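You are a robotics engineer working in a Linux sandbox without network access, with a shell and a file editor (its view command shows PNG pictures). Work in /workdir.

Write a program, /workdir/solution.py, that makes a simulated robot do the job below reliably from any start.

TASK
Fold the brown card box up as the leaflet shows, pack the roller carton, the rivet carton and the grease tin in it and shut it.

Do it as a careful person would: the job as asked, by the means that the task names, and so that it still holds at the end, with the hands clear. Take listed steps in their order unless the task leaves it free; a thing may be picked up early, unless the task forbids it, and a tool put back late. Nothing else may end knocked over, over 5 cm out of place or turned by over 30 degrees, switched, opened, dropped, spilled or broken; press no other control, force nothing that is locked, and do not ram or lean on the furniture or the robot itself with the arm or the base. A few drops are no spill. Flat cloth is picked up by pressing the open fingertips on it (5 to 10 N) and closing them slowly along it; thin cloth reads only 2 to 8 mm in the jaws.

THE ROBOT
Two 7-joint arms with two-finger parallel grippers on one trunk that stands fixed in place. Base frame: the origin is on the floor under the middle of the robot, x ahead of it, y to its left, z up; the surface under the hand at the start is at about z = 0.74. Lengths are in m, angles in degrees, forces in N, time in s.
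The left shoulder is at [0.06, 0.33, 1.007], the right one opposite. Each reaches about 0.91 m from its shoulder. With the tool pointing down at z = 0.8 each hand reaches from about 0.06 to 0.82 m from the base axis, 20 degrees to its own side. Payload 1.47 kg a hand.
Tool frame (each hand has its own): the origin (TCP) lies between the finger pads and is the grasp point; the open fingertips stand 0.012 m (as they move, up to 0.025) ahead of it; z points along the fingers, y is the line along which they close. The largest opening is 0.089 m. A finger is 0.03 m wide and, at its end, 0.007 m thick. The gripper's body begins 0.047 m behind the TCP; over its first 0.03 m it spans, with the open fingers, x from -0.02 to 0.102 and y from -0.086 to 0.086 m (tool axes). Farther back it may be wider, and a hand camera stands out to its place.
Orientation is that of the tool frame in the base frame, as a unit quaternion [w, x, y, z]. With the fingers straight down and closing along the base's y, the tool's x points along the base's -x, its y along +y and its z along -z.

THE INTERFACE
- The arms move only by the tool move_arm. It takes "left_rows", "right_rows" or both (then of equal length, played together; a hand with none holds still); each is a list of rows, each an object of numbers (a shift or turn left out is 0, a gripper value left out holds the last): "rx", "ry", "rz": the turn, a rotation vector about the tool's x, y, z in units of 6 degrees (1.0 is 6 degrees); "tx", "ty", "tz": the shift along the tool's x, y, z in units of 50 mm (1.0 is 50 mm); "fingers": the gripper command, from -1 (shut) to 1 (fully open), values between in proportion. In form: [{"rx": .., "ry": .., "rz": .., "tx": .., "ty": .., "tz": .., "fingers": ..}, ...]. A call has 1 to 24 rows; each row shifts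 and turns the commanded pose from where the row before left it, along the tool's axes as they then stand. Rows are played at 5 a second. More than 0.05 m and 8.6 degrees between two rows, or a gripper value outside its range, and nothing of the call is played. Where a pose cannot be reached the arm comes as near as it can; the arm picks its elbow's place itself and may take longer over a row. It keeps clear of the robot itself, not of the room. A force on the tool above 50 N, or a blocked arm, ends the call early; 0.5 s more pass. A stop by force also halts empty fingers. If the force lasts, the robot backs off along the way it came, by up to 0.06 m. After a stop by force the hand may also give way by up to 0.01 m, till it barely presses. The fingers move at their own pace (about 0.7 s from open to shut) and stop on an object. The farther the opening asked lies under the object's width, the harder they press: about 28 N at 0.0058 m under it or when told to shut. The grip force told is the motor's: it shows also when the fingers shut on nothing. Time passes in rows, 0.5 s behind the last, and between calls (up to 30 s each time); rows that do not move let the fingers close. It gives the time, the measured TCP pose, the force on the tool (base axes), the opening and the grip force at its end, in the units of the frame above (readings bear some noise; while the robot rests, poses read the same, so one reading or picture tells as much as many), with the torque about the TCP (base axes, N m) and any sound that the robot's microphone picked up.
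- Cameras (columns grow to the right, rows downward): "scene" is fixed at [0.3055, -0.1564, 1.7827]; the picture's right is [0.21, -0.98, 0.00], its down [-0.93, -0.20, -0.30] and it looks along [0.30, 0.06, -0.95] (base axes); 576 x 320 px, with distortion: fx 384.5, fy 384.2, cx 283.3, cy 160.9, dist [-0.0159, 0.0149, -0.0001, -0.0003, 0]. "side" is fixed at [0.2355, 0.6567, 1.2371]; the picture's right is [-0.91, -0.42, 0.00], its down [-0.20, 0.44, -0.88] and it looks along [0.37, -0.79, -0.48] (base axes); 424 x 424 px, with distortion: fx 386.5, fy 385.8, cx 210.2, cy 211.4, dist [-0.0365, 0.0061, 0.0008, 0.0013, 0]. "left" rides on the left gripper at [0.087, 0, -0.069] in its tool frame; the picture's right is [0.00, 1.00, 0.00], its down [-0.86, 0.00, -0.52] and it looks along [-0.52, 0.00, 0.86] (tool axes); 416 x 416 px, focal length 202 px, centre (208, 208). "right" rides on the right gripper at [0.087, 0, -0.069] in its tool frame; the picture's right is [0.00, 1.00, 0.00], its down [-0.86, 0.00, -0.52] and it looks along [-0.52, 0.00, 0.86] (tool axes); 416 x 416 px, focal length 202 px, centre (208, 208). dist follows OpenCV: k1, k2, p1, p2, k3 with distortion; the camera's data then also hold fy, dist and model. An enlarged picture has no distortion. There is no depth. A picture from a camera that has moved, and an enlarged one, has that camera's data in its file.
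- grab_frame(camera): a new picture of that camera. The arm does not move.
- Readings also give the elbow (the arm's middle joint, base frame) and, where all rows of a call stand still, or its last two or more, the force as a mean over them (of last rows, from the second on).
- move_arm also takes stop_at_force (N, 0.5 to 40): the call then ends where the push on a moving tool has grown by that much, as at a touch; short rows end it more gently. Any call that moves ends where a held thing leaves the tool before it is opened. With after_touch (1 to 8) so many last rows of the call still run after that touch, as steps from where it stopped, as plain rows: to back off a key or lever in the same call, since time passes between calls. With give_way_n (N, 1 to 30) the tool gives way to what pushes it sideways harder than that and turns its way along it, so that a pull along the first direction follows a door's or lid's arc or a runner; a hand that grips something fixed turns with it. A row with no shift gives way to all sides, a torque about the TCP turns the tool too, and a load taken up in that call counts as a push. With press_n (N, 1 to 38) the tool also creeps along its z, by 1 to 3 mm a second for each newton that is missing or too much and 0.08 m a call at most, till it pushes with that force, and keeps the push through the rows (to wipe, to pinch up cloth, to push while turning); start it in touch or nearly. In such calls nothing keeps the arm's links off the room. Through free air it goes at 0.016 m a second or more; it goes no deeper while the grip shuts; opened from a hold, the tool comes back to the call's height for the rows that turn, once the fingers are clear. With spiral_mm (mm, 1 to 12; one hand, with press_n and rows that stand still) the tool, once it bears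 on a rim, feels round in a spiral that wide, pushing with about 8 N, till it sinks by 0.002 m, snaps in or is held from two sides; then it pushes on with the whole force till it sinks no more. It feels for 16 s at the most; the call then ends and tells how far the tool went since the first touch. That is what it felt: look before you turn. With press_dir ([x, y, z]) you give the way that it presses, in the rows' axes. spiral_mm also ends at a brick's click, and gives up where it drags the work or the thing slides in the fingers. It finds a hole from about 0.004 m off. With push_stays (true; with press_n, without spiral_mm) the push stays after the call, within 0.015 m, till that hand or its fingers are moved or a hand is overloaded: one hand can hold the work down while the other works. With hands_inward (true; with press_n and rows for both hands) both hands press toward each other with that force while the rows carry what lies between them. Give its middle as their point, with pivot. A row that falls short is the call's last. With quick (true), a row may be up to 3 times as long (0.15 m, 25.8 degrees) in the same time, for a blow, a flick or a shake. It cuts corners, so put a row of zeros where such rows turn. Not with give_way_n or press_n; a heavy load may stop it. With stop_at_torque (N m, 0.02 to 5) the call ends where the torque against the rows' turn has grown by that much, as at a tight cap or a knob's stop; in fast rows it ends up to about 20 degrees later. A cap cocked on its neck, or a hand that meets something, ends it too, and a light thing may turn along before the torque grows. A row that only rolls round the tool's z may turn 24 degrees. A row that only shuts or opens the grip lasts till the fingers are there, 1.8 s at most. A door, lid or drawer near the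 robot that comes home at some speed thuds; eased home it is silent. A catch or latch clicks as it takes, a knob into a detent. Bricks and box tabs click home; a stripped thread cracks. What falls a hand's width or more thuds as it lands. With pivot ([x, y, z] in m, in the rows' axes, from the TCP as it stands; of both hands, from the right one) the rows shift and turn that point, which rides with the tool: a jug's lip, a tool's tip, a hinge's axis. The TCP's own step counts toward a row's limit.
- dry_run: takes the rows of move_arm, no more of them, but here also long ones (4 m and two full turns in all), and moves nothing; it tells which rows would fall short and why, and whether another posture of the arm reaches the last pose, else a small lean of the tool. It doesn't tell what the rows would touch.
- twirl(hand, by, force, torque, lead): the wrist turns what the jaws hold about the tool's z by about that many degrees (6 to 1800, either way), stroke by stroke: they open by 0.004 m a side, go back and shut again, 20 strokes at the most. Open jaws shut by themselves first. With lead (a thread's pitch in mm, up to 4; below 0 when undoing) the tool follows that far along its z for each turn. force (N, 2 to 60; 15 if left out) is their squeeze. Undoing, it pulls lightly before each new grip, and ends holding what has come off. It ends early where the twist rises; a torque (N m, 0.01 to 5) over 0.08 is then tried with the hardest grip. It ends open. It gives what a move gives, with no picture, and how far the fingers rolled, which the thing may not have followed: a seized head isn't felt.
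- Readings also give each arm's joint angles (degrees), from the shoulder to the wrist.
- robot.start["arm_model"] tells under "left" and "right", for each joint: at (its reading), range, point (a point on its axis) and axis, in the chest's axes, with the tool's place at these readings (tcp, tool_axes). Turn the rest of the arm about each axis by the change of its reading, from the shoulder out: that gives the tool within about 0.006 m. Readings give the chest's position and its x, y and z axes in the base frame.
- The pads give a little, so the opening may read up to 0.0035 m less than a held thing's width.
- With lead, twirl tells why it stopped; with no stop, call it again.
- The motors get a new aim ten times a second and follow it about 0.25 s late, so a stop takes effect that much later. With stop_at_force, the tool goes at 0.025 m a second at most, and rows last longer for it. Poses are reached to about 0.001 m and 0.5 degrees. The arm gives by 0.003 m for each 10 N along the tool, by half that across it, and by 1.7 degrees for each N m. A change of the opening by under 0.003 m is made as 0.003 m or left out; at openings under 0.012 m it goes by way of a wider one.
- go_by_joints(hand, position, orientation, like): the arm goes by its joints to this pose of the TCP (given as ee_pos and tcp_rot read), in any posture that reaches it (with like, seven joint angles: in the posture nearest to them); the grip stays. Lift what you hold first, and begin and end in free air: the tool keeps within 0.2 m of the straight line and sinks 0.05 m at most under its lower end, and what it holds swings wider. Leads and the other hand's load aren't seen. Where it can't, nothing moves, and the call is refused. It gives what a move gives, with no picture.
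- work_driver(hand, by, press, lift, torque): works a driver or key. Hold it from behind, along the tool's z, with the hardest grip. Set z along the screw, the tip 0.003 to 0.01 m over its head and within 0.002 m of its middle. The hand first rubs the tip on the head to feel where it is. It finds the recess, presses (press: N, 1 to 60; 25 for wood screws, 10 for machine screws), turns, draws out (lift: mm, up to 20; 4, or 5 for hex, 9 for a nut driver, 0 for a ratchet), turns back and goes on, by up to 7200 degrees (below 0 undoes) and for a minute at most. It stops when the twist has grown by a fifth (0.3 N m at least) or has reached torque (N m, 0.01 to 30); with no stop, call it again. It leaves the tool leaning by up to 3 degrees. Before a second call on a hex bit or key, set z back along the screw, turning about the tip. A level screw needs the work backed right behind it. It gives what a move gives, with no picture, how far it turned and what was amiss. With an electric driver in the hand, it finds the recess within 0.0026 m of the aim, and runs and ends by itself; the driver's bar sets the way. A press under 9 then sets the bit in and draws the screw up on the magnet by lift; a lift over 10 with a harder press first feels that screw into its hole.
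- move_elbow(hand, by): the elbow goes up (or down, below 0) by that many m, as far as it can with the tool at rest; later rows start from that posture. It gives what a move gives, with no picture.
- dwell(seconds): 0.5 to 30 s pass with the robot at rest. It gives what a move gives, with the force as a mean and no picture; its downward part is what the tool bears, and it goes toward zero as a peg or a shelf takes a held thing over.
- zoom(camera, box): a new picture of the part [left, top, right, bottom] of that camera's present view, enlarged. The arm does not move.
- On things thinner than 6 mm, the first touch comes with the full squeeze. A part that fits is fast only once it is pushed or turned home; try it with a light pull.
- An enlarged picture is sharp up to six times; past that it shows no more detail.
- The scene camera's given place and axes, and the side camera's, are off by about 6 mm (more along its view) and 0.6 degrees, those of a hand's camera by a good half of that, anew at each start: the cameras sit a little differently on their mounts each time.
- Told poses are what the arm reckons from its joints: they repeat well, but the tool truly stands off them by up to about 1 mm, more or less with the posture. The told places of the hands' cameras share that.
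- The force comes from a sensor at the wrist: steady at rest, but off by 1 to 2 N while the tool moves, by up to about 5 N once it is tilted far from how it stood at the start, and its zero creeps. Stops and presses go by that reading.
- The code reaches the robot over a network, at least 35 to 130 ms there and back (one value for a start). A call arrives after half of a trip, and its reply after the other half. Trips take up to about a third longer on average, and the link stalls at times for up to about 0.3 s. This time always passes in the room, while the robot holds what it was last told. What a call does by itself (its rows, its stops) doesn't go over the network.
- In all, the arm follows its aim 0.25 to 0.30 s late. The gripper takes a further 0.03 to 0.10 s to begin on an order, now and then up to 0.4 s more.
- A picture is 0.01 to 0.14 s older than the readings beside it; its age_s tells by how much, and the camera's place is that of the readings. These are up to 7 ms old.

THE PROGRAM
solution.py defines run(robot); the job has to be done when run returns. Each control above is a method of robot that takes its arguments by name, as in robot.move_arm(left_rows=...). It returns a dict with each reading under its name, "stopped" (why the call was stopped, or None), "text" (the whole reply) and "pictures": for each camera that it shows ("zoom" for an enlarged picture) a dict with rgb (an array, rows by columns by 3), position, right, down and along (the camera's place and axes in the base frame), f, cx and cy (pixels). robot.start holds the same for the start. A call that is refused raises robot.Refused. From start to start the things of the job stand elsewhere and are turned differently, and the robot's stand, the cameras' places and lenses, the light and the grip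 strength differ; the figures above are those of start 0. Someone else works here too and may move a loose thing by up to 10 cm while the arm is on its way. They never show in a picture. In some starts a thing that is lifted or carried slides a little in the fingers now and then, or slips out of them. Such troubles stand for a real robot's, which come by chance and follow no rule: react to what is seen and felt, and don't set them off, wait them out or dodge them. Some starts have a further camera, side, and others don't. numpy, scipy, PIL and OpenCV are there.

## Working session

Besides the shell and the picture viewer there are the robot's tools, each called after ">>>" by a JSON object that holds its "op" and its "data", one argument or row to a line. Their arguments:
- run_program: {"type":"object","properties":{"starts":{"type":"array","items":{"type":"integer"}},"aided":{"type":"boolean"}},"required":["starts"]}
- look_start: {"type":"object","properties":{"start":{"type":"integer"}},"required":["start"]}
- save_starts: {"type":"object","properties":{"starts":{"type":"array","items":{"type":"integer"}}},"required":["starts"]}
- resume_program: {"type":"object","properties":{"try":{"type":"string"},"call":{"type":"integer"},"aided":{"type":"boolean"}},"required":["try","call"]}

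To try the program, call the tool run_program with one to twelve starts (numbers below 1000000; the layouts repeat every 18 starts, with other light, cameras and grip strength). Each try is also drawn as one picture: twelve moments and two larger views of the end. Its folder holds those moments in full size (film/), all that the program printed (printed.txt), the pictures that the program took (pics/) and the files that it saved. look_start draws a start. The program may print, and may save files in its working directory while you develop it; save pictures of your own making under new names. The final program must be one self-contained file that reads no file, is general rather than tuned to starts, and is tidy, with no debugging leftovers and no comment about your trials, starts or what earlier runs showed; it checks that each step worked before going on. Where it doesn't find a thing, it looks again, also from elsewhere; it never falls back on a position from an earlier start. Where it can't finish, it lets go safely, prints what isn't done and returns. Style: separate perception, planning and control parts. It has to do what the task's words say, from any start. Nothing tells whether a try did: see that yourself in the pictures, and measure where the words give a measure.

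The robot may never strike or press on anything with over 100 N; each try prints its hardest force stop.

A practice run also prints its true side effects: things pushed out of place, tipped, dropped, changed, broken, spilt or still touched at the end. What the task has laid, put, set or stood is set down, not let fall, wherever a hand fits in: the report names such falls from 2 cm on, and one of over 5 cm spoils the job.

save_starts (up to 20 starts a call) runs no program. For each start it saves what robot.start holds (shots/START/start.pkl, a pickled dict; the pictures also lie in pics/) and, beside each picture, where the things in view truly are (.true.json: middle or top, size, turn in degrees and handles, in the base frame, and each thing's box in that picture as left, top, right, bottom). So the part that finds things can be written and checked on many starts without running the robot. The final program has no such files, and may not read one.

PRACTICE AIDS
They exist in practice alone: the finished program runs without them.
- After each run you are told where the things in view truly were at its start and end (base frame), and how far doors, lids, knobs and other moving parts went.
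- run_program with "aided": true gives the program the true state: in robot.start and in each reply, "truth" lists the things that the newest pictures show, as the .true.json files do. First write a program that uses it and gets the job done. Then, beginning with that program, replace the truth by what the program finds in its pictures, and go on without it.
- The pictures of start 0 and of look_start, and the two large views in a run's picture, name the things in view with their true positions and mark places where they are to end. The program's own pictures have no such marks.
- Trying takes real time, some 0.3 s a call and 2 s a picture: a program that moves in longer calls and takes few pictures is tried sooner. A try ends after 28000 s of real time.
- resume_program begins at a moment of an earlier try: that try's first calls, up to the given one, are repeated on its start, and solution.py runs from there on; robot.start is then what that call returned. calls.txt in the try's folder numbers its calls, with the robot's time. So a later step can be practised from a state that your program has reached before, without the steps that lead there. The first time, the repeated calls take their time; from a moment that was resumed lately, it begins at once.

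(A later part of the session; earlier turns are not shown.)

```bash
cd /workdir; cat src/2_perception.py src/4_control.py
```

```text
# ---------------------------------------------------------------------------------------------------------------------
# Perception
# ---------------------------------------------------------------------------------------------------------------------

class View:
    """One picture of a hand camera, sorted into colours.

    The mount holds the camera's shift and turn off its told pose, and the arm's own error along x and y.
    """

    TABLE_COLOUR = vec(118, 143, 164)
    FREE_ROWS = 340

    def __init__(self, hand, picture, mount):
        self.hand, self.mount = hand, mount
        self.focal, self.centre = picture['f'], vec(picture['cx'], picture['cy']) - 0.5
        self.told = in_mm(picture['position']), np.array([picture[axis] for axis in ('right', 'down', 'along')])
        rgb = cv2.GaussianBlur(np.float32(picture['rgb'][:self.FREE_ROWS]), (0, 0), 0.6) + 4
        table = (rgb[..., 2] > 1.12 * rgb[..., 0]) & (rgb[..., 2] > 70)
        if table.sum() > 1500:
            rgb *= np.float32(self.TABLE_COLOUR / np.median(rgb[table], 0))
        red, green, blue = cv2.split(rgb)
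        warmth, redness = np.log(red / blue), np.log(red / green)
        lit = cv2.erode(ramp(rgb.max(2), 42, 56), np.ones((3, 3), np.uint8))
        yellow = ramp(np.log(np.minimum(red, green) / blue), 0.7, 0.95)
        self.maps = {
            'lit': lit, 'contrast': red - blue, 'yellow': yellow * lit, 'not yellow': 1 - yellow,
            'card': ramp(warmth, 0.24, 0.38) * (1 - yellow) * ramp(redness, 0.6, 0.45) * lit,
            'blue': ramp(warmth, -0.06, -0.2) * ramp(green / blue, 1.05, 1.0) * lit,
            'red': ramp((red + blue) / green, 2.08, 2.25) * (red > blue) * lit,
            'warm': ramp(warmth, 0.1, 0.22) * ramp(redness, 0.6, 0.45) * lit,
            'white': ramp(abs(warmth - 0.04), 0.26, 0.14) * ramp(blue, 85, 125),
        }

    def camera(self, mount=None):
        place, axes = self.told
        mount = self.mount if mount is None else mount
        return place + mount[:3] @ axes + vec(*mount[6:], 0), cv2.Rodrigues(np.radians(mount[3:6]))[0] @ axes

    def project(self, points, mount=None):
        place, axes = self.camera(mount)
        seen = (points - place) @ axes.T
        return self.centre + self.focal * seen[..., :2] / np.maximum(seen[..., 2:], 1)

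    def sample(self, name, pixels):
        u, v = np.float32(np.atleast_2d(*np.moveaxis(np.clip(pixels, -9, 999), -1, 0)))
        return cv2.remap(self.maps[name], u, v, cv2.INTER_LINEAR).reshape(pixels.shape[:-1])

    def covered(self, box, pixels):
        place, axes = self.camera()
        return box.covers(place, np.c_[(pixels - self.centre) / self.focal, np.ones(len(pixels))] @ axes)

    def outline(self, box):
        """The marks that lie on the box's silhouette: their numbers, pixels and outward normals."""
        pixels = self.project(box.marks())
        along = self.project(box.marks(1.0)) - pixels
        marks = np.flatnonzero((self.sample('lit', pixels) > 0.5) & (np.linalg.norm(along, axis=1) > 0.1))
        normals = unit(along[marks]) @ [[0, 1], [-1, 0]]
        marks, normals = np.r_[marks, marks], np.r_[normals, -normals]
        for step, covered in ((0.35, False), (4, False), (-2, True)):
            keep = self.covered(box, pixels[marks] + step * normals) == covered
            marks, normals = marks[keep], normals[keep]
        return marks, pixels[marks], normals

    def edges(self, box, reach):
        """Where the picture shows the card's edge, within so many pixels of each mark on the silhouette."""
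        marks, pixels, normals = self.outline(box)
        if not len(marks):
            return marks, pixels, normals
        steps = np.arange(-reach - 3, reach + 3.1, 0.5)
        lines = pixels[:, None] + steps[:, None] * normals[:, None]
        card, lit = self.sample('card', lines), self.sample('lit', lines)
        fall = -ndimage.gaussian_filter1d(self.sample('contrast', lines), 1.6, order=1)[:, 5:-5]
        fitting = (card[:, :-10] > 0.5) & (card[:, 10:] < 0.5) & (lit[:, 10:] > 0.5)
        fitting[:, 1:-1] &= (fall[:, 1:-1] >= fall[:, :-2]) & (fall[:, 1:-1] > fall[:, 2:]) & (fall[:, 1:-1] > 2)
        best = 1 + np.argmax((fitting * fall / (1 + (steps[5:-5] / reach) ** 2))[:, 1:-1], 1)
        rows = np.flatnonzero(fitting[np.arange(len(marks)), best])
        before, peak, after = (fall[rows, best[rows] + k] for k in (-1, 0, 1))
        offset = steps[5 + best[rows]] + 0.25 * (before - after) / (before - 2 * peak + after)
        return marks[rows], pixels[rows] + offset[:, None] * normals[rows], normals[rows]

    def verdict(self, box):
        """How many marks on the silhouette the picture confirms, and how many it refutes."""
        _, pixels, normals = self.outline(box)
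        if not len(pixels):
            return vec(0, 0)
        inside, outside = pixels - 2.5 * normals, pixels + 3.5 * normals
        spills, lacks = self.sample('card', outside) > 0.5, self.sample('blue', inside) > 0.5
        return vec(np.sum((self.sample('card', inside) > 0.5) & ~spills), np.sum(spills | lacks))

    def overlap(self, box):
        """The more of the silhouette is filled with card, and the less with anything else, the higher."""
        rows, columns = np.mgrid[:self.FREE_ROWS:4, :self.maps['card'].shape[1]:4].reshape(2, -1)
        gain = (1.6 * self.maps['card'] - 0.4 * self.maps['blue'] - 0.6 * self.maps['lit'])[rows, columns]
        return gain[self.covered(box, np.c_[columns, rows])].sum()


def grid(centre, half_x, half_y, step):
    """Points of a level grid; rows run along x and columns along y."""
    i, j = np.mgrid[-int(half_x / step):int(half_x / step) + 1, -int(half_y / step):int(half_y / step) + 1]
    return centre + step * np.stack([i, j, 0 * i], -1)


def correlate(image, pattern):
    return cv2.filter2D(np.float32(image), -1, np.float32(pattern), borderType=cv2.BORDER_CONSTANT)


def search_box(views, box, reach, turn):
    """The rough pose of the box within reach and turn of the one given, by laying its silhouette over the table."""
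    step, size = 5.0, 440
    floor, patch = grid(box.origin, reach + size, reach + size, step), grid(vec(0, 0, 0), size, size, step)
    layers = []
    for view in views:
        pixels, eye = view.project(floor), view.camera()[0]
        shape = box.covers(eye, (patch + box.origin - eye).reshape(-1, 3)).reshape(patch.shape[:2])
        pattern = ndimage.binary_dilation(shape, iterations=6) * (2.0 * shape - 1)
        layers.append((view.sample('card', pixels) - view.sample('blue', pixels), pattern))
    middle = slice(int(size / step), -int(size / step))
    best = (-np.inf, box)
    for yaw in np.arange(-turn, turn + 1, 2.5):
        spin = cv2.getRotationMatrix2D((size / step, size / step), yaw, 1)
        score = sum(correlate(seen, cv2.warpAffine(pattern, spin, pattern.shape)) for seen, pattern in layers)
        score = score[middle, middle]
        if score.max() > best[0]:
            x, y, _ = floor[middle, middle][np.unravel_index(score.argmax(), score.shape)]
            best = score.max(), box.having({'x': x, 'y': y, 'yaw': box.yaw + yaw})
    return best[1]


def fit_box(views, box, spreads, calibrate=False):
    """Fits the values named in spreads (and the cameras' mountings) to the edges seen. Gives the box and its doubts."""
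    names, hands = list(spreads), sorted({view.hand for view in views}) if calibrate else []
    start = np.r_[[box.values()[name] for name in names], np.zeros(8 * len(hands))]
    spread = np.r_[list(spreads.values()), [4, 4, 4, 0.5, 0.5, 0.5, 1, 1] * len(hands)]

    def unpack(values):
        return box.having(dict(zip(names, values))), dict(zip(hands, values[len(names):].reshape(-1, 8)))

    def misses(values):
        trial, mounts = unpack(values)
        marks = trial.marks()
        return np.concatenate([np.sum((view.project(marks[numbers], mounts.get(view.hand)) - pixels) * normals, 1)
                               for view, (numbers, pixels, normals) in zip(views, edges)])

    values = start.copy()
    for reach in (12, 8, 4, 2.5, 2.5):
        edges = [view.edges(unpack(values)[0], reach) for view in views]
        miss = misses(values)
        slopes = np.array([misses(values + 0.05 * step) - miss for step in np.eye(len(values))]) / 0.05
        change = 0 * values
        for _ in range(5):
            weighted = slopes / (1 + ((miss + change @ slopes) / (0.25 * reach)) ** 2)
            doubt = np.linalg.inv(weighted @ slopes.T + np.diag(spread ** -2.0))
            change = doubt @ ((start - values) / spread ** 2 - weighted @ miss)
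        values += change
        for view in views:
            view.mount = unpack(values)[1].get(view.hand, view.mount)
    return unpack(values)[0], dict(zip(names, np.sqrt(np.diag(doubt))))


def shows(views, box):
    """Whether the pictures bear out this state of the box."""
    confirmed, refuted = sum(view.verdict(box) for view in views)
    return confirmed > 20 and refuted < 0.15 * confirmed


def refutes(view, box):
    confirmed, refuted = view.verdict(box)
    return refuted > 5 + 0.15 * confirmed


def track_box(views, guesses, creases=()):
    """The box as the pictures show it, starting from guesses. The creases named may be folded to any angle."""
    def overlap(box):
        return sum(view.overlap(box) for view in views)

    def settled(guess):
        spreads = {name: 3 for name, angle in guess.folds.items() if angle} | {'x': 20, 'y': 20, 'yaw': 6}
        box = fit_box(views, guess, spreads)[0]
        for name in creases:
            angle = guess.folds[name]
            trials = [box.having({name: other}) for other in np.arange(angle % 10 - 40, 130, 10)]
            box = max(trials, key=lambda trial: overlap(trial) - 0.15 * abs(trial.folds[name] - angle))
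        return fit_box(views, box, spreads | {name: 10 for name in creases})[0]

    found = settled(max(guesses, key=overlap))
    if not shows(views, found):
        found = max([found] + [settled(search_box(views, guess, 140, 30)) for guess in guesses], key=overlap)
    return found


def match_item(view, item, look, centre, reach, step):
    """The best match for a look of the item within reach of the centre: how good it is (1 counts) and its frame."""
    size, colour, surround, least = look
    tops = grid(centre + item.height * Z, reach + 50, reach + 50, step)
    patch, rim = (view.sample(name, view.project(tops)) for name in (colour, surround))
    offsets = grid(vec(0, 0, 0), 50, 50, step)
    best = (0, None)
    for yaw in np.arange(0, 1 if item.round else 180, 2 * step):
        x, y, _ = np.moveaxis(Frame(0, 0, yaw).local(offsets), -1, 0)
        inner = item.within(x, y, *size)
        ring = item.within(x, y, *np.add(size, 9)) & ~inner
        score = correlate(patch, inner / inner.sum()) ** 2 * correlate(rim, ring / ring.sum()) / least
        if score.max() > best[0]:
            best = score.max(), Frame(*tops[np.unravel_index(score.argmax(), score.shape)][:2], yaw)
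    return best


def find_item(views, item, centre, reach):
    """The item's frame if it is seen within reach of the centre, else None."""
    matches = []
    for view in views:
        for look in item.looks:
            score, frame = match_item(view, item, look, centre, reach, 3.0)
            if score > 0.6:
                matches.append(match_item(view, item, look, vec(frame.x, frame.y, centre[2]), 5, 1.0))
    score, frame = max(matches, key=lambda match: match[0], default=(0, None))
    dev_print('      item 0 %.2f' % score, item.length, frame and vec(frame.x, frame.y, frame.yaw))  #dev
    return frame if score >= 1 else None


class Table:
    """The blue top on which the box lies: its front edge, its ends, and how far back it is free."""

    STEP = 4.0

    def __init__(self, views, box):
        floor = grid(box.origin, 500, 800, self.STEP)
        blue = np.max([view.sample('blue', view.project(floor)) for view in views], 0) > 0.6
        under = box.covers(box.origin + 1e5 * Z, (floor - box.origin - 1e5 * Z).reshape(-1, 3)).reshape(blue.shape)
        parts, _ = ndimage.label(ndimage.binary_opening(blue, iterations=2))
        beside = parts[ndimage.binary_dilation(under, iterations=6)]
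        top = np.isin(parts, beside[beside > 0])
        columns = np.flatnonzero(top.sum(0) > 6)
        if len(columns) < 50:
            raise Trouble('the table is not in view')
        xs, self.ys = floor[:, 0, 0], floor[0, columns, 1]
        self.front = np.percentile(xs[top[:, columns].argmax(0)], 15) - self.STEP / 2
        self.depths = ndimage.median_filter(xs[::-1][(top | under)[::-1, columns].argmax(0)], 9)
        self.right, self.left = self.ys[0], self.ys[-1]

    def back(self, y):
        """The x at which something tall (the leaflet, the wall) begins."""
        return np.interp(y, self.ys[8:-8], self.depths[8:-8])


# ---------------------------------------------------------------------------------------------------------------------
# Control: the arms
# ---------------------------------------------------------------------------------------------------------------------

class Chain:
    """The joints of one arm, to ask for a posture with the elbow up and the wrist unflipped."""

    def __init__(self, start, hand):
        model, self.sign = start['arm_model'][hand], SIGN[hand]
        chest, place = np.array(start['chest axes']).T, np.array(start['chest position'])
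        self.at, self.range = np.array(model['at']), np.array(model['range'])
        self.axes, self.points = np.array(model['axis']) @ chest.T, in_mm(np.array(model['point']) @ chest.T + place)
        self.tcp, self.tool = in_mm(chest @ model['tcp'] + place), chest @ np.array(model['tool_axes']).T

    def forward(self, joints):
        p, R = self.tcp, self.tool
        turns = Rot.from_rotvec(self.axes * np.radians(joints - self.at)[:, None]).as_matrix()
        for turn, point in zip(turns[::-1], self.points[::-1]):
            p, R = point + turn @ (p - point), turn @ R
        return p, Rot.from_matrix(R)

    def posture(self, p, R):
        def miss(joints):
            q, Q = self.forward(joints)
            return np.r_[q - p, np.degrees((Q * R.inv()).as_rotvec()) * 4, joints[2] * 0.03, joints[4] * 0.02]

        azimuth, yaw = heading(p - self.points[0]), heading(R.apply(X))
        low, high = self.range[:, 0] + 6, self.range[:, 1] - 6
        seed = vec(-self.sign * azimuth, 30, 0, 110, 0, 40, wrap(self.sign * (yaw - azimuth)))
        return least_squares(miss, np.clip(seed, low + 1, high - 1), bounds=(low, high), max_nfev=40).x


class Arms:
    """Moves the arms through poses: (place of the TCP, its orientation, the opening or None to keep it)."""

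    def __init__(self, robot):
        self.robot, self.reading, self.aim = robot, robot.start, {}
        robot = dev_robot(robot)  #dev
        self.chains = {hand: Chain(robot.start, hand) for hand in HANDS}
        self.zero = {hand: np.zeros(3) for hand in HANDS}
        self.error = {hand: np.zeros(3) for hand in HANDS}
        for hand in HANDS:
            self.sync(hand)

    def pose(self, hand):
        w, x, y, z = self.reading[hand + '_tcp_rot']
        return in_mm(self.reading[hand + '_ee_pos']) + self.error[hand], Rot.from_quat([x, y, z, w])

    def sync(self, hand):
        """Takes the hand's present pose as its aim: true after a stop, and at rest in free air."""
        self.aim[hand] = self.pose(hand)

    def calibrate(self, hand, error):
        """Notes by how much the hand truly stands off its told place."""
        self.aim[hand] = (self.aim[hand][0] + error - self.error[hand], self.aim[hand][1])
        self.error[hand] = error

    def force(self, hand):
        return np.array(self.reading[hand + '_contact_force']) - self.zero[hand]

    def width(self, hand):
        return self.reading[hand + '_grip_width'] * 1000

    def tip(self, hand):
        p, R = self.pose(hand)
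        return p + R.apply(Z) * tip_ahead(self.width(hand))

    def wait(self, seconds):
        self.reading = self.robot.dwell(seconds=seconds)
        dev_note(self)  #dev

    def tare(self, hand):
        """Lets the hand come to rest in free air and takes the force read there as none."""
        self.wait(0.5)
        self.zero[hand] = np.array(self.reading[hand + '_contact_force'])

    def give(self, hand, force):
        """How far the arm yields to a force on its tool."""
        back = (SHOULDERS[hand] - self.pose(hand)[0]) * [1, 1, 0]
        reach = np.linalg.norm(back) / 1000
        axes = np.array([unit(back), np.cross(Z, unit(back)), Z])
        softness = np.array([[0.42, 0, -0.29], [0, 1.75 * reach, 0], [-0.29, 0, 1.27 * reach]])
        return axes.T @ softness @ axes @ force

    def _rows(self, hand, poses):
        (p0, R0), rows = self.aim[hand], []
        for p, R, width in poses:
            shift, turn = R0.inv().apply(p - p0) / 50, np.degrees((R0.inv() * R).as_rotvec()) / 6
            row = dict(zip(('tx', 'ty', 'tz', 'rx', 'ry', 'rz'), map(float, (*shift, *turn))))
            if width is not None:
                row['fingers'] = float(np.clip(2 * width / OPEN - 1, -1, 1))
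            rows.append(row)
            p0, R0 = p, R
        return rows

    def _divide(self, paths, step):
        """Cuts the paths into equally many rows, none longer than the step."""
        at, rows = {hand: self.aim[hand] for hand in paths}, {hand: [] for hand in paths}
        for poses in zip(*paths.values()):
            legs = {hand: (p - at[hand][0], (at[hand][1].inv() * R).as_rotvec(), width)
                    for hand, (p, R, width) in zip(paths, poses)}
            count = max(max(np.linalg.norm(shift) / step, np.degrees(np.linalg.norm(turn)) / 8)
                        for shift, turn, _ in legs.values())
            count = max(1, int(np.ceil(count - 1e-6)))
            for hand, (shift, turn, width) in legs.items():
                p, R = at[hand]
                rows[hand] += [(p + shift * share, R * Rot.from_rotvec(turn * share), width)
                               for share in np.arange(1, count + 1) / count]
                at[hand] = rows[hand][-1][:2]
        return rows

    def move(self, paths, step=40, carrying=False, **options):
        """Follows a path with each hand named. Tells whether stop_at_force ended it; any other stop is trouble."""
        while all(paths.values()):
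            paths = self._divide(paths, step)
            rows = {hand + '_rows': self._rows(hand, path[:24]) for hand, path in paths.items()}
            try:
                self.reading = self.robot.move_arm(**rows, **options)
            except self.robot.Refused as refusal:
                raise Trouble(f'a move was refused ({refusal})')
            dev_note(self)  #dev
            stopped, text = self.reading['stopped'], self.reading['text']
            for hand, path in paths.items():
                self.aim[hand] = path[:24][-1][:2]
                if stopped or 'press_n' in options or f'{hand} hand out of reach' in text:
                    self.sync(hand)
            row = re.search(r'stopped in row (\d+)', text)
            emptied = bool(stopped) and 'left the tool' in text
            if emptied and carrying:
                raise Trouble('it slipped out of the fingers')
            if stopped and not (emptied and row):
                for hand in HANDS:
                    self.sync(hand)
                if 'stop_at_force' in options:
                    return True
                raise Trouble(f'the arm was stopped ({stopped})')
            paths = {hand: path[int(row[1]) - 1 if stopped else 24:] for hand, path in paths.items()}
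        return False

    def shift(self, hand, by, width=None, **options):
        p, R = self.aim[hand]
        return self.move({hand: [(p + by, R, width)]}, **options)

    def grip(self, hand, *widths):
        self.move({hand: [self.aim[hand] + (width,) for width in widths]})

    def press(self, hand, path, way, force):
        """Follows the path while pushing the given way with the force."""
        self.move({hand: path}, press_n=float(force - self.zero[hand] @ way),
                  press_dir=self.aim[hand][1].inv().apply(way).tolist())

    def travel(self, hand, p, R, width=None):
        """Goes through free air by the joints, which keeps the posture from drifting."""
        if width is not None and abs(width - self.width(hand)) > 3:
            self.grip(hand, width)
        joints, (x, y, z, w) = self.chains[hand].posture(p, R), R.as_quat()
        position = (p - self.error[hand]) / 1000 + TABLE_TOP
        try:
            self.reading = self.robot.go_by_joints(hand=hand, position=position.tolist(), orientation=[w, x, y, z],
                                                   like=joints.tolist())
        except self.robot.Refused as refusal:
            raise Trouble(f'the {hand} hand cannot get there ({refusal})')
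        dev_note(self); dev_travel(self, hand, joints)  #dev
        self.sync(hand)
        if self.reading['stopped']:
            raise Trouble(f'the {hand} hand was stopped on its way')
```

```bash
cd /workdir; sed -n 1,330p src/5_skills.py
```

```text
# ---------------------------------------------------------------------------------------------------------------------
# Control: looking, touching and moving things about
# ---------------------------------------------------------------------------------------------------------------------

class Worker:
    """The two hands, and what is known of the table, the box and the items. Points are in the box's frame."""

    def __init__(self, robot):
        self.robot, self.arms = robot, Arms(robot)
        self.mounts = {hand: np.zeros(8) for hand in HANDS}
        self.box, self.table, self.items = Box(550, 0, 0), None, {}

    def look(self, hand):
        reply = self.robot.grab_frame(camera=hand)
        dev_look(self, hand, reply)  #dev
        return View(hand, reply['pictures'][hand], self.mounts[hand])

    def look_from(self, x, ys, z, camera=None, opening=OPEN):
        """A picture with each hand, from places in the world. With no camera side given, they face each other."""
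        world = Frame(0, 0)
        for hand, y in zip(HANDS, ys):
            R = eased(hand, world, vec(x, y, z), aslant(hand, 0) if camera is None else tool(camera))
            self.arms.travel(hand, *pose_in(world, (x, y, z), R, opening))
        self.arms.wait(0.5)
        return [self.look(hand) for hand in HANDS]

    def look_at_box(self, height=220, opening=0):
        return self.look_from(self.box.x, self.box.y + vec(130, -250), height, None, opening)

    def look_around(self, x, ys):
        return self.look_from(x - 30, ys, 260, -X) + self.look_from(x - 10, ys, 240, X)

    def search_table(self):
        """Looks for the items from both ends of the table."""
        views = self.look_around(self.table.front + 170, (self.table.left - 170, self.table.right + 170))
        self.note_items(views, 560)

    def survey(self):
        """Finds the flat blank, the table and the items, and from the blank how the cameras sit on the hands."""
        views = [View(hand, self.robot.start['pictures'][hand], self.mounts[hand]) for hand in HANDS]
        for _ in range(4):
            self.box = search_box(views[-2:], self.box, 300, 45)
            views += self.look_around(self.box.x, self.box.y + vec(150, -250)) + self.look_at_box()
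            self.box = fit_box(views, search_box(views[-2:], self.box, 140, 30), {'x': 50, 'y': 50, 'yaw': 20}, True)[0]
            dev_print('survey', dev_err(self.box), [v.verdict(self.box) for v in views], views[-2].mount, views[-1].mount)  #dev
            if shows(views, self.box) and not any(refutes(view, self.box) for view in views):
                break
            views = views[-2:]
        else:
            raise Trouble('the flat blank is not to be seen')
        for view in views[-2:]:
            self.mounts[view.hand] = view.mount
            self.arms.calibrate(view.hand, vec(*view.mount[6:], 0))
        self.table = Table(views, self.box)
        self.note_items(views[2:], 560)
        if len(self.items) < len(ITEMS):
            self.search_table()
        dev_print('table', self.table.front, self.table.right, self.table.left, self.table.back(self.box.y))  #dev

    def note_items(self, views, reach):
        """Looks for each item where it was last seen, then within reach of there."""
        for name, item in ITEMS.items():
            last = self.items.get(name)
            found = last and find_item(views, item, self.under(name), 12)
            found = found or find_item(views, item, (last or self.box).origin, reach if last else 560)
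            if found:
                self.items[name] = found

    def update(self, box):
        """Notes the box's new state; what is packed goes with it."""
        for name, frame in self.items.items():
            if packed(self.box, name, frame):
                x, y, _ = box.world(self.box.local(frame.origin))
                self.items[name] = Frame(x, y, frame.yaw + box.yaw - self.box.yaw)
        self.box = box

    def under(self, name):
        """The point below the item's middle on which it rests."""
        return self.items[name].origin + 3 * Z * packed(self.box, name, self.items[name])

    def watch(self, guesses=(), creases=(), **lookout):
        """Takes both hands away and sees how the box and the items lie."""
        self.withdraw()
        views = self.look_at_box(**lookout)
        self.update(track_box(views, [*guesses, self.box], creases))
        dev_watch(self, views, guesses, creases)  #dev
        if not shows(views, self.box):
            views += self.look_from(self.box.x - 40, self.box.y + vec(170, -210), 280, None, 0)
            self.update(track_box(views[2:], [self.box, *guesses], creases))
            dev_watch(self, views[2:], guesses, creases)  #dev
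        self.note_items(views, 130)

    def glance(self, hand):
        """Makes sure that the box has not been moved while the hand was on its way."""
        view = self.look(hand)
        if refutes(view, self.box):
            found = fit_box([view], search_box([view], self.box, 140, 30), {'x': 20, 'y': 20, 'yaw': 6})[0]
            dev_print('   glance', view.verdict(self.box), view.verdict(found), dev_err(found))  #dev
            if found.distance(self.box) > 4 and shows([view], found):
                self.update(found)
                raise Trouble('the box has been moved')

    def at(self, hand):
        return self.box.local(self.arms.tip(hand))

    def felt(self, hand):
        return self.arms.force(hand) @ self.box.axes

    def go(self, hand, tips, R, **options):
        return self.arms.move({hand: [pose_in(self.box, tip, R) for tip in tips]}, **options)

    def rise(self, hand, height=110):
        """Goes straight up, after easing off whatever the hand leans on."""
        p, (aim, R) = self.arms.pose(hand)[0], self.arms.aim[hand]
        if np.linalg.norm(aim - p) > 3:
            self.arms.move({hand: [(p + Z, R, None)]}, step=8)
        if self.at(hand)[2] < height - 2:
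            self.arms.shift(hand, (height - self.at(hand)[2]) * Z)

    def withdraw(self):
        for hand in sorted(HANDS, key=lambda hand: self.arms.force(hand)[2]):
            self.rise(hand, 120)

    def stand_aside(self, hand, *ys):
        """Keeps an idle hand well away from where the other one is going to be."""
        y = SIGN[hand] * (max(SIGN[hand] * np.array(ys)) + 210)
        if SIGN[hand] * (y - self.arms.tip(hand)[1]) > 10:
            self.arms.shift(hand, (y - self.arms.tip(hand)[1]) * Y)

    def hover(self, hand, x, y, R, height=110):
        self.rise(hand, height)
        self.arms.travel(hand, *pose_in(self.box, (x, y, height), R))
        self.arms.tare(hand)

    def descend(self, hand, pose, above=30):
        """Goes straight down to the pose, the last stretch by feel."""
        p, R, width = pose
        self.arms.move({hand: [(p + above * Z, R, width)]}, step=25)
        if self.arms.move({hand: [pose]}, step=5, stop_at_force=6):
            raise Trouble('something is in the way')

    def touch_down(self, hand, x, y, R, z, beyond=8):
        """Lowers the shut fingers on a face at height z. Tells whether they met it."""
        self.descend(hand, pose_in(self.box, (x, y, z + 7 - lowest(R)), R), 22)
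        touched = self.go(hand, [(x, y, z - beyond - lowest(R))], R, stop_at_force=2.5, step=2)
        dev_print('   touch', hand, touched, 'z %.1f' % (self.at(hand)[2] + lowest(R)), 'want', z)  #dev
        return touched

    def bear(self, hand, force):
        """Leans on what the fingers touch till that pushes back with the force."""
        self.arms.shift(hand, -self.arms.give(hand, self.box.axes @ force), step=5)

    def hold(self, hand, x, y, lean, down, against=0 * X, top=3):
        """Pins the card to the table, ready for a push from the side."""
        R = aslant(hand, lean)
        self.hover(hand, x, y, R)
        if not self.touch_down(hand, x, y, R, top):
            raise Trouble('the holding hand felt nothing')
        force = against + down * Z
        self.bear(hand, force)
        missing = 1 - self.felt(hand)[2] / down
        if abs(missing) > 0.12:
            self.bear(hand, force * np.clip(missing, -0.4, 0.4))
        dev_log(self, 'hold', hand)  #dev

    def drag(self, goal):
        """Slides the box toward the goal under a finger of each hand. The card lags, so the fingers go a bit farther."""
        spots = {'left': vec(0, 20, 0), 'right': vec(0, -200, 0)}
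        farthest = max(np.linalg.norm(goal.world(spot) - self.box.world(spot)) for spot in spots.values())
        expected = self.box.towards(goal, min(1, 90 / farthest))
        end = self.box.towards(expected, 1.3)
        turns = {hand: eased(hand, self.box, spots[hand] + 110 * Z, aslant(hand, 10)) for hand in HANDS}
        for hand in HANDS:
            self.hover(hand, *spots[hand][:2], turns[hand])
        self.glance('left')
        for hand in HANDS:
            if not self.touch_down(hand, *spots[hand][:2], turns[hand], 3):
                raise Trouble('the fingers felt no card')
            spots[hand] = self.at(hand) - self.arms.give(hand, 9 * Z) @ self.box.axes
        self.arms.move({hand: [pose_in(frame, spots[hand], turns[hand]) for frame in (self.box, end)]
                        for hand in HANDS}, step=5)
        dev_log(self, 'dragged', *HANDS)  #dev
        self.arms.move({hand: [(self.arms.pose(hand)[0] + rise * Z, self.arms.aim[hand][1], None) for rise in (3, 115)]
                        for hand in HANDS})
        self.update(self.box.moved_to(expected))

    def take(self, name, grip):
        """Looks at the item from above, grips it and lifts it over the box's walls."""
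        hand, item = grip.hand, ITEMS[name]
        self.arms.travel(hand, *grip.pose(grip.frame, 100)[:2], grip.opening)
        self.arms.tare(hand)
        seen = find_item([self.look(hand)], item, self.under(name), 130)
        if not seen:
            del self.items[name]
            raise Trouble(f'the {name} is gone')
        turn = 0 if item.round else wrap(seen.yaw - self.items[name].yaw, 180)
        self.items[name] = seen
        if seen.distance(grip.frame) > 10 or abs(turn) > 10:
            raise Trouble(f'the {name} has been moved')
        grip.frame, floor = Frame(seen.x, seen.y, grip.frame.yaw + turn), self.under(name)[2]
        self.descend(hand, grip.pose(grip.frame, floor), 28)
        self.arms.grip(hand, grip.span + 6, 0, 0, 0)
        dev_log(self, 'grip', hand)  #dev
        if abs(self.arms.width(hand) - grip.span) > 4:
            self.arms.grip(hand, grip.opening)
            raise Trouble(f'the grip on the {name} missed')
        del self.items[name]
        self.arms.move({hand: [grip.pose(grip.frame, 70)]}, step=15, carrying=True)

    def set_down(self, grip, frame, floor):
        """Lowers what is held till it stands. Tells whether it stands as low as it should."""
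        self.arms.move({grip.hand: [grip.pose(frame, 70)]}, step=15, carrying=True)
        self.arms.move({grip.hand: [grip.pose(frame, floor + 22)]}, step=5, carrying=True, stop_at_force=5) or \
            self.arms.move({grip.hand: [grip.pose(frame, floor - 3)]}, step=2, carrying=True, stop_at_force=2.5)
        dev_log(self, 'down', grip.hand)  #dev
        return self.arms.pose(grip.hand)[0][2] < grip.pose(frame, floor + 13)[0][2]

    def carry(self, name, grip, target, floor):
        """Carries the item to the target; if something is in the way there, it goes back."""
        hand, start, turn = grip.hand, self.under(name)[2], self.items[name].yaw - grip.frame.yaw
        self.stand_aside(OTHER[hand], grip.frame.y, target.y)
        try:
            self.take(name, grip)
            if not self.set_down(grip, target, floor):
                self.arms.move({hand: [grip.pose(target, 70)]}, step=15, carrying=True)
                self.set_down(grip, grip.frame, start)
                raise Trouble(f'something lies where the {name} should go')
            self.items[name] = Frame(target.x, target.y, target.yaw + turn)
        finally:
            self.release(hand, grip.span)

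    def release(self, hand, span):
        """Opens the fingers, but only once what they hold rests on something."""
        if abs(self.arms.width(hand) - span) < 5:
            if self.at(hand)[2] > 25:
                self.arms.shift(hand, (4 - self.at(hand)[2]) * Z, step=4, stop_at_force=3)
            self.arms.grip(hand, span + 8)

    def set_aside(self, name, goal, needs):
        known = self.table, self.box, self.items
        grip, slack = plan_grip(name, *known, lengthwise=True)
        dev_print('aside', name, grip.hand, vec(grip.frame.yaw, grip.span, slack))  #dev
        self.carry(name, grip, plan_aside(name, grip, *known, goal, needs), 0)

    def make_room(self, coming):
        """Moves the box, and any item in its way, till the first of the coming needs is met."""
        for _ in range(8):
            goal, in_the_way = plan_place(self.table, self.box, self.items, coming)
            dev_print('place', coming[0].slack(self.table, self.box).round(), goal and vec(goal.x, goal.y), goal and [round(float(n.slack(self.table, goal))) for n in coming], in_the_way)  #dev
            if in_the_way:
                self.set_aside(in_the_way[0], goal, coming[0])
            elif goal and (goal.distance(self.box) > 4 or abs(self.box.yaw) > 2):
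                self.drag(goal)
            else:
                return
            self.watch()
        raise Trouble('the box will not slide to where it can be worked on')


# ---------------------------------------------------------------------------------------------------------------------
# Control: the steps of the job
# ---------------------------------------------------------------------------------------------------------------------

class Step:
    """One step: what it needs, how it is done, and the folds that it should leave."""

    name, needs, result, lookout = '', None, {}, {}

    def done(self, worker):
        raise NotImplementedError

    def do(self, worker):
        raise NotImplementedError


class Bend(Step):
    """One finger lifts a flat panel by friction on its edge and bends it far over, as the crease springs back by 2/5.

    The other hand pins the card beside the crease.
    """

    hand, stages = 'right', (0, 20, 38, 50)

    def __init__(self, panel, hinge, length, push, bend, rest, least):
        self.name, self.panel, self.out = f'fold the {panel}', panel, PANELS[panel].out
        self.hinge, self.length, self.push = vec(*hinge, 0), length, push
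        self.edge, self.radius = self.hinge + length * self.out, length
        self.bend, self.result, self.least = bend, {panel: rest}, least

    def turn(self, angle):
        """The finger's orientation while the panel stands at the angle."""
        return aslant('right', np.interp(angle, [60, 110], [10, 22])) if self.out[0] else tool(X)

    def done(self, worker):
        return worker.box.folds[self.panel] >= self.least

    def do(self, worker):
        angle = worker.box.folds[self.panel]
        if angle < 16:
            self.lift(worker, max(angle, 0))
            angle = 28
        else:
            worker.hover(self.hand, *self.behind(angle - 8, 8)[:2], self.turn(angle - 8))
            self.pin(worker)
        self.sweep(worker, angle - 8, self.bend + 5 * (angle > 0.8 * self.least))

    def pin(self, worker):
        x, y, lean = self.pinned
        worker.hold(OTHER[self.hand], x, y, lean, 28, -8 * self.out)

    def lift(self, worker, first):
        arms, hand, out, axes = worker.arms, self.hand, self.out, worker.box.axes
        R = leant(self.turn(0), -out, 3)
        x, y, _ = self.edge + 14 * out
        worker.hover(hand, x, y, R)
        worker.glance(hand)
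        on_top = worker.touch_down(hand, x, y, R, 0, 4)
        self.pin(worker)
        if on_top:
            worker.bear(hand, 5 * Z + 2 * out)
        else:
            arms.shift(hand, 2 * Z)
        arms.shift(hand, -7 * axes @ out, step=3)
        arms.press(hand, [arms.aim[hand] + (None,)] * 4, -axes @ out, self.push)
        dev_log(worker, ' pre', hand, OTHER[hand])  #dev
        for begin, end in zip(self.stages, self.stages[1:]):
            p, aim = arms.aim[hand]
            angles = np.linspace(begin, end, min(24, int(np.radians(end - begin) * self.radius / 1.2) + 1) + 1)[1:]
```

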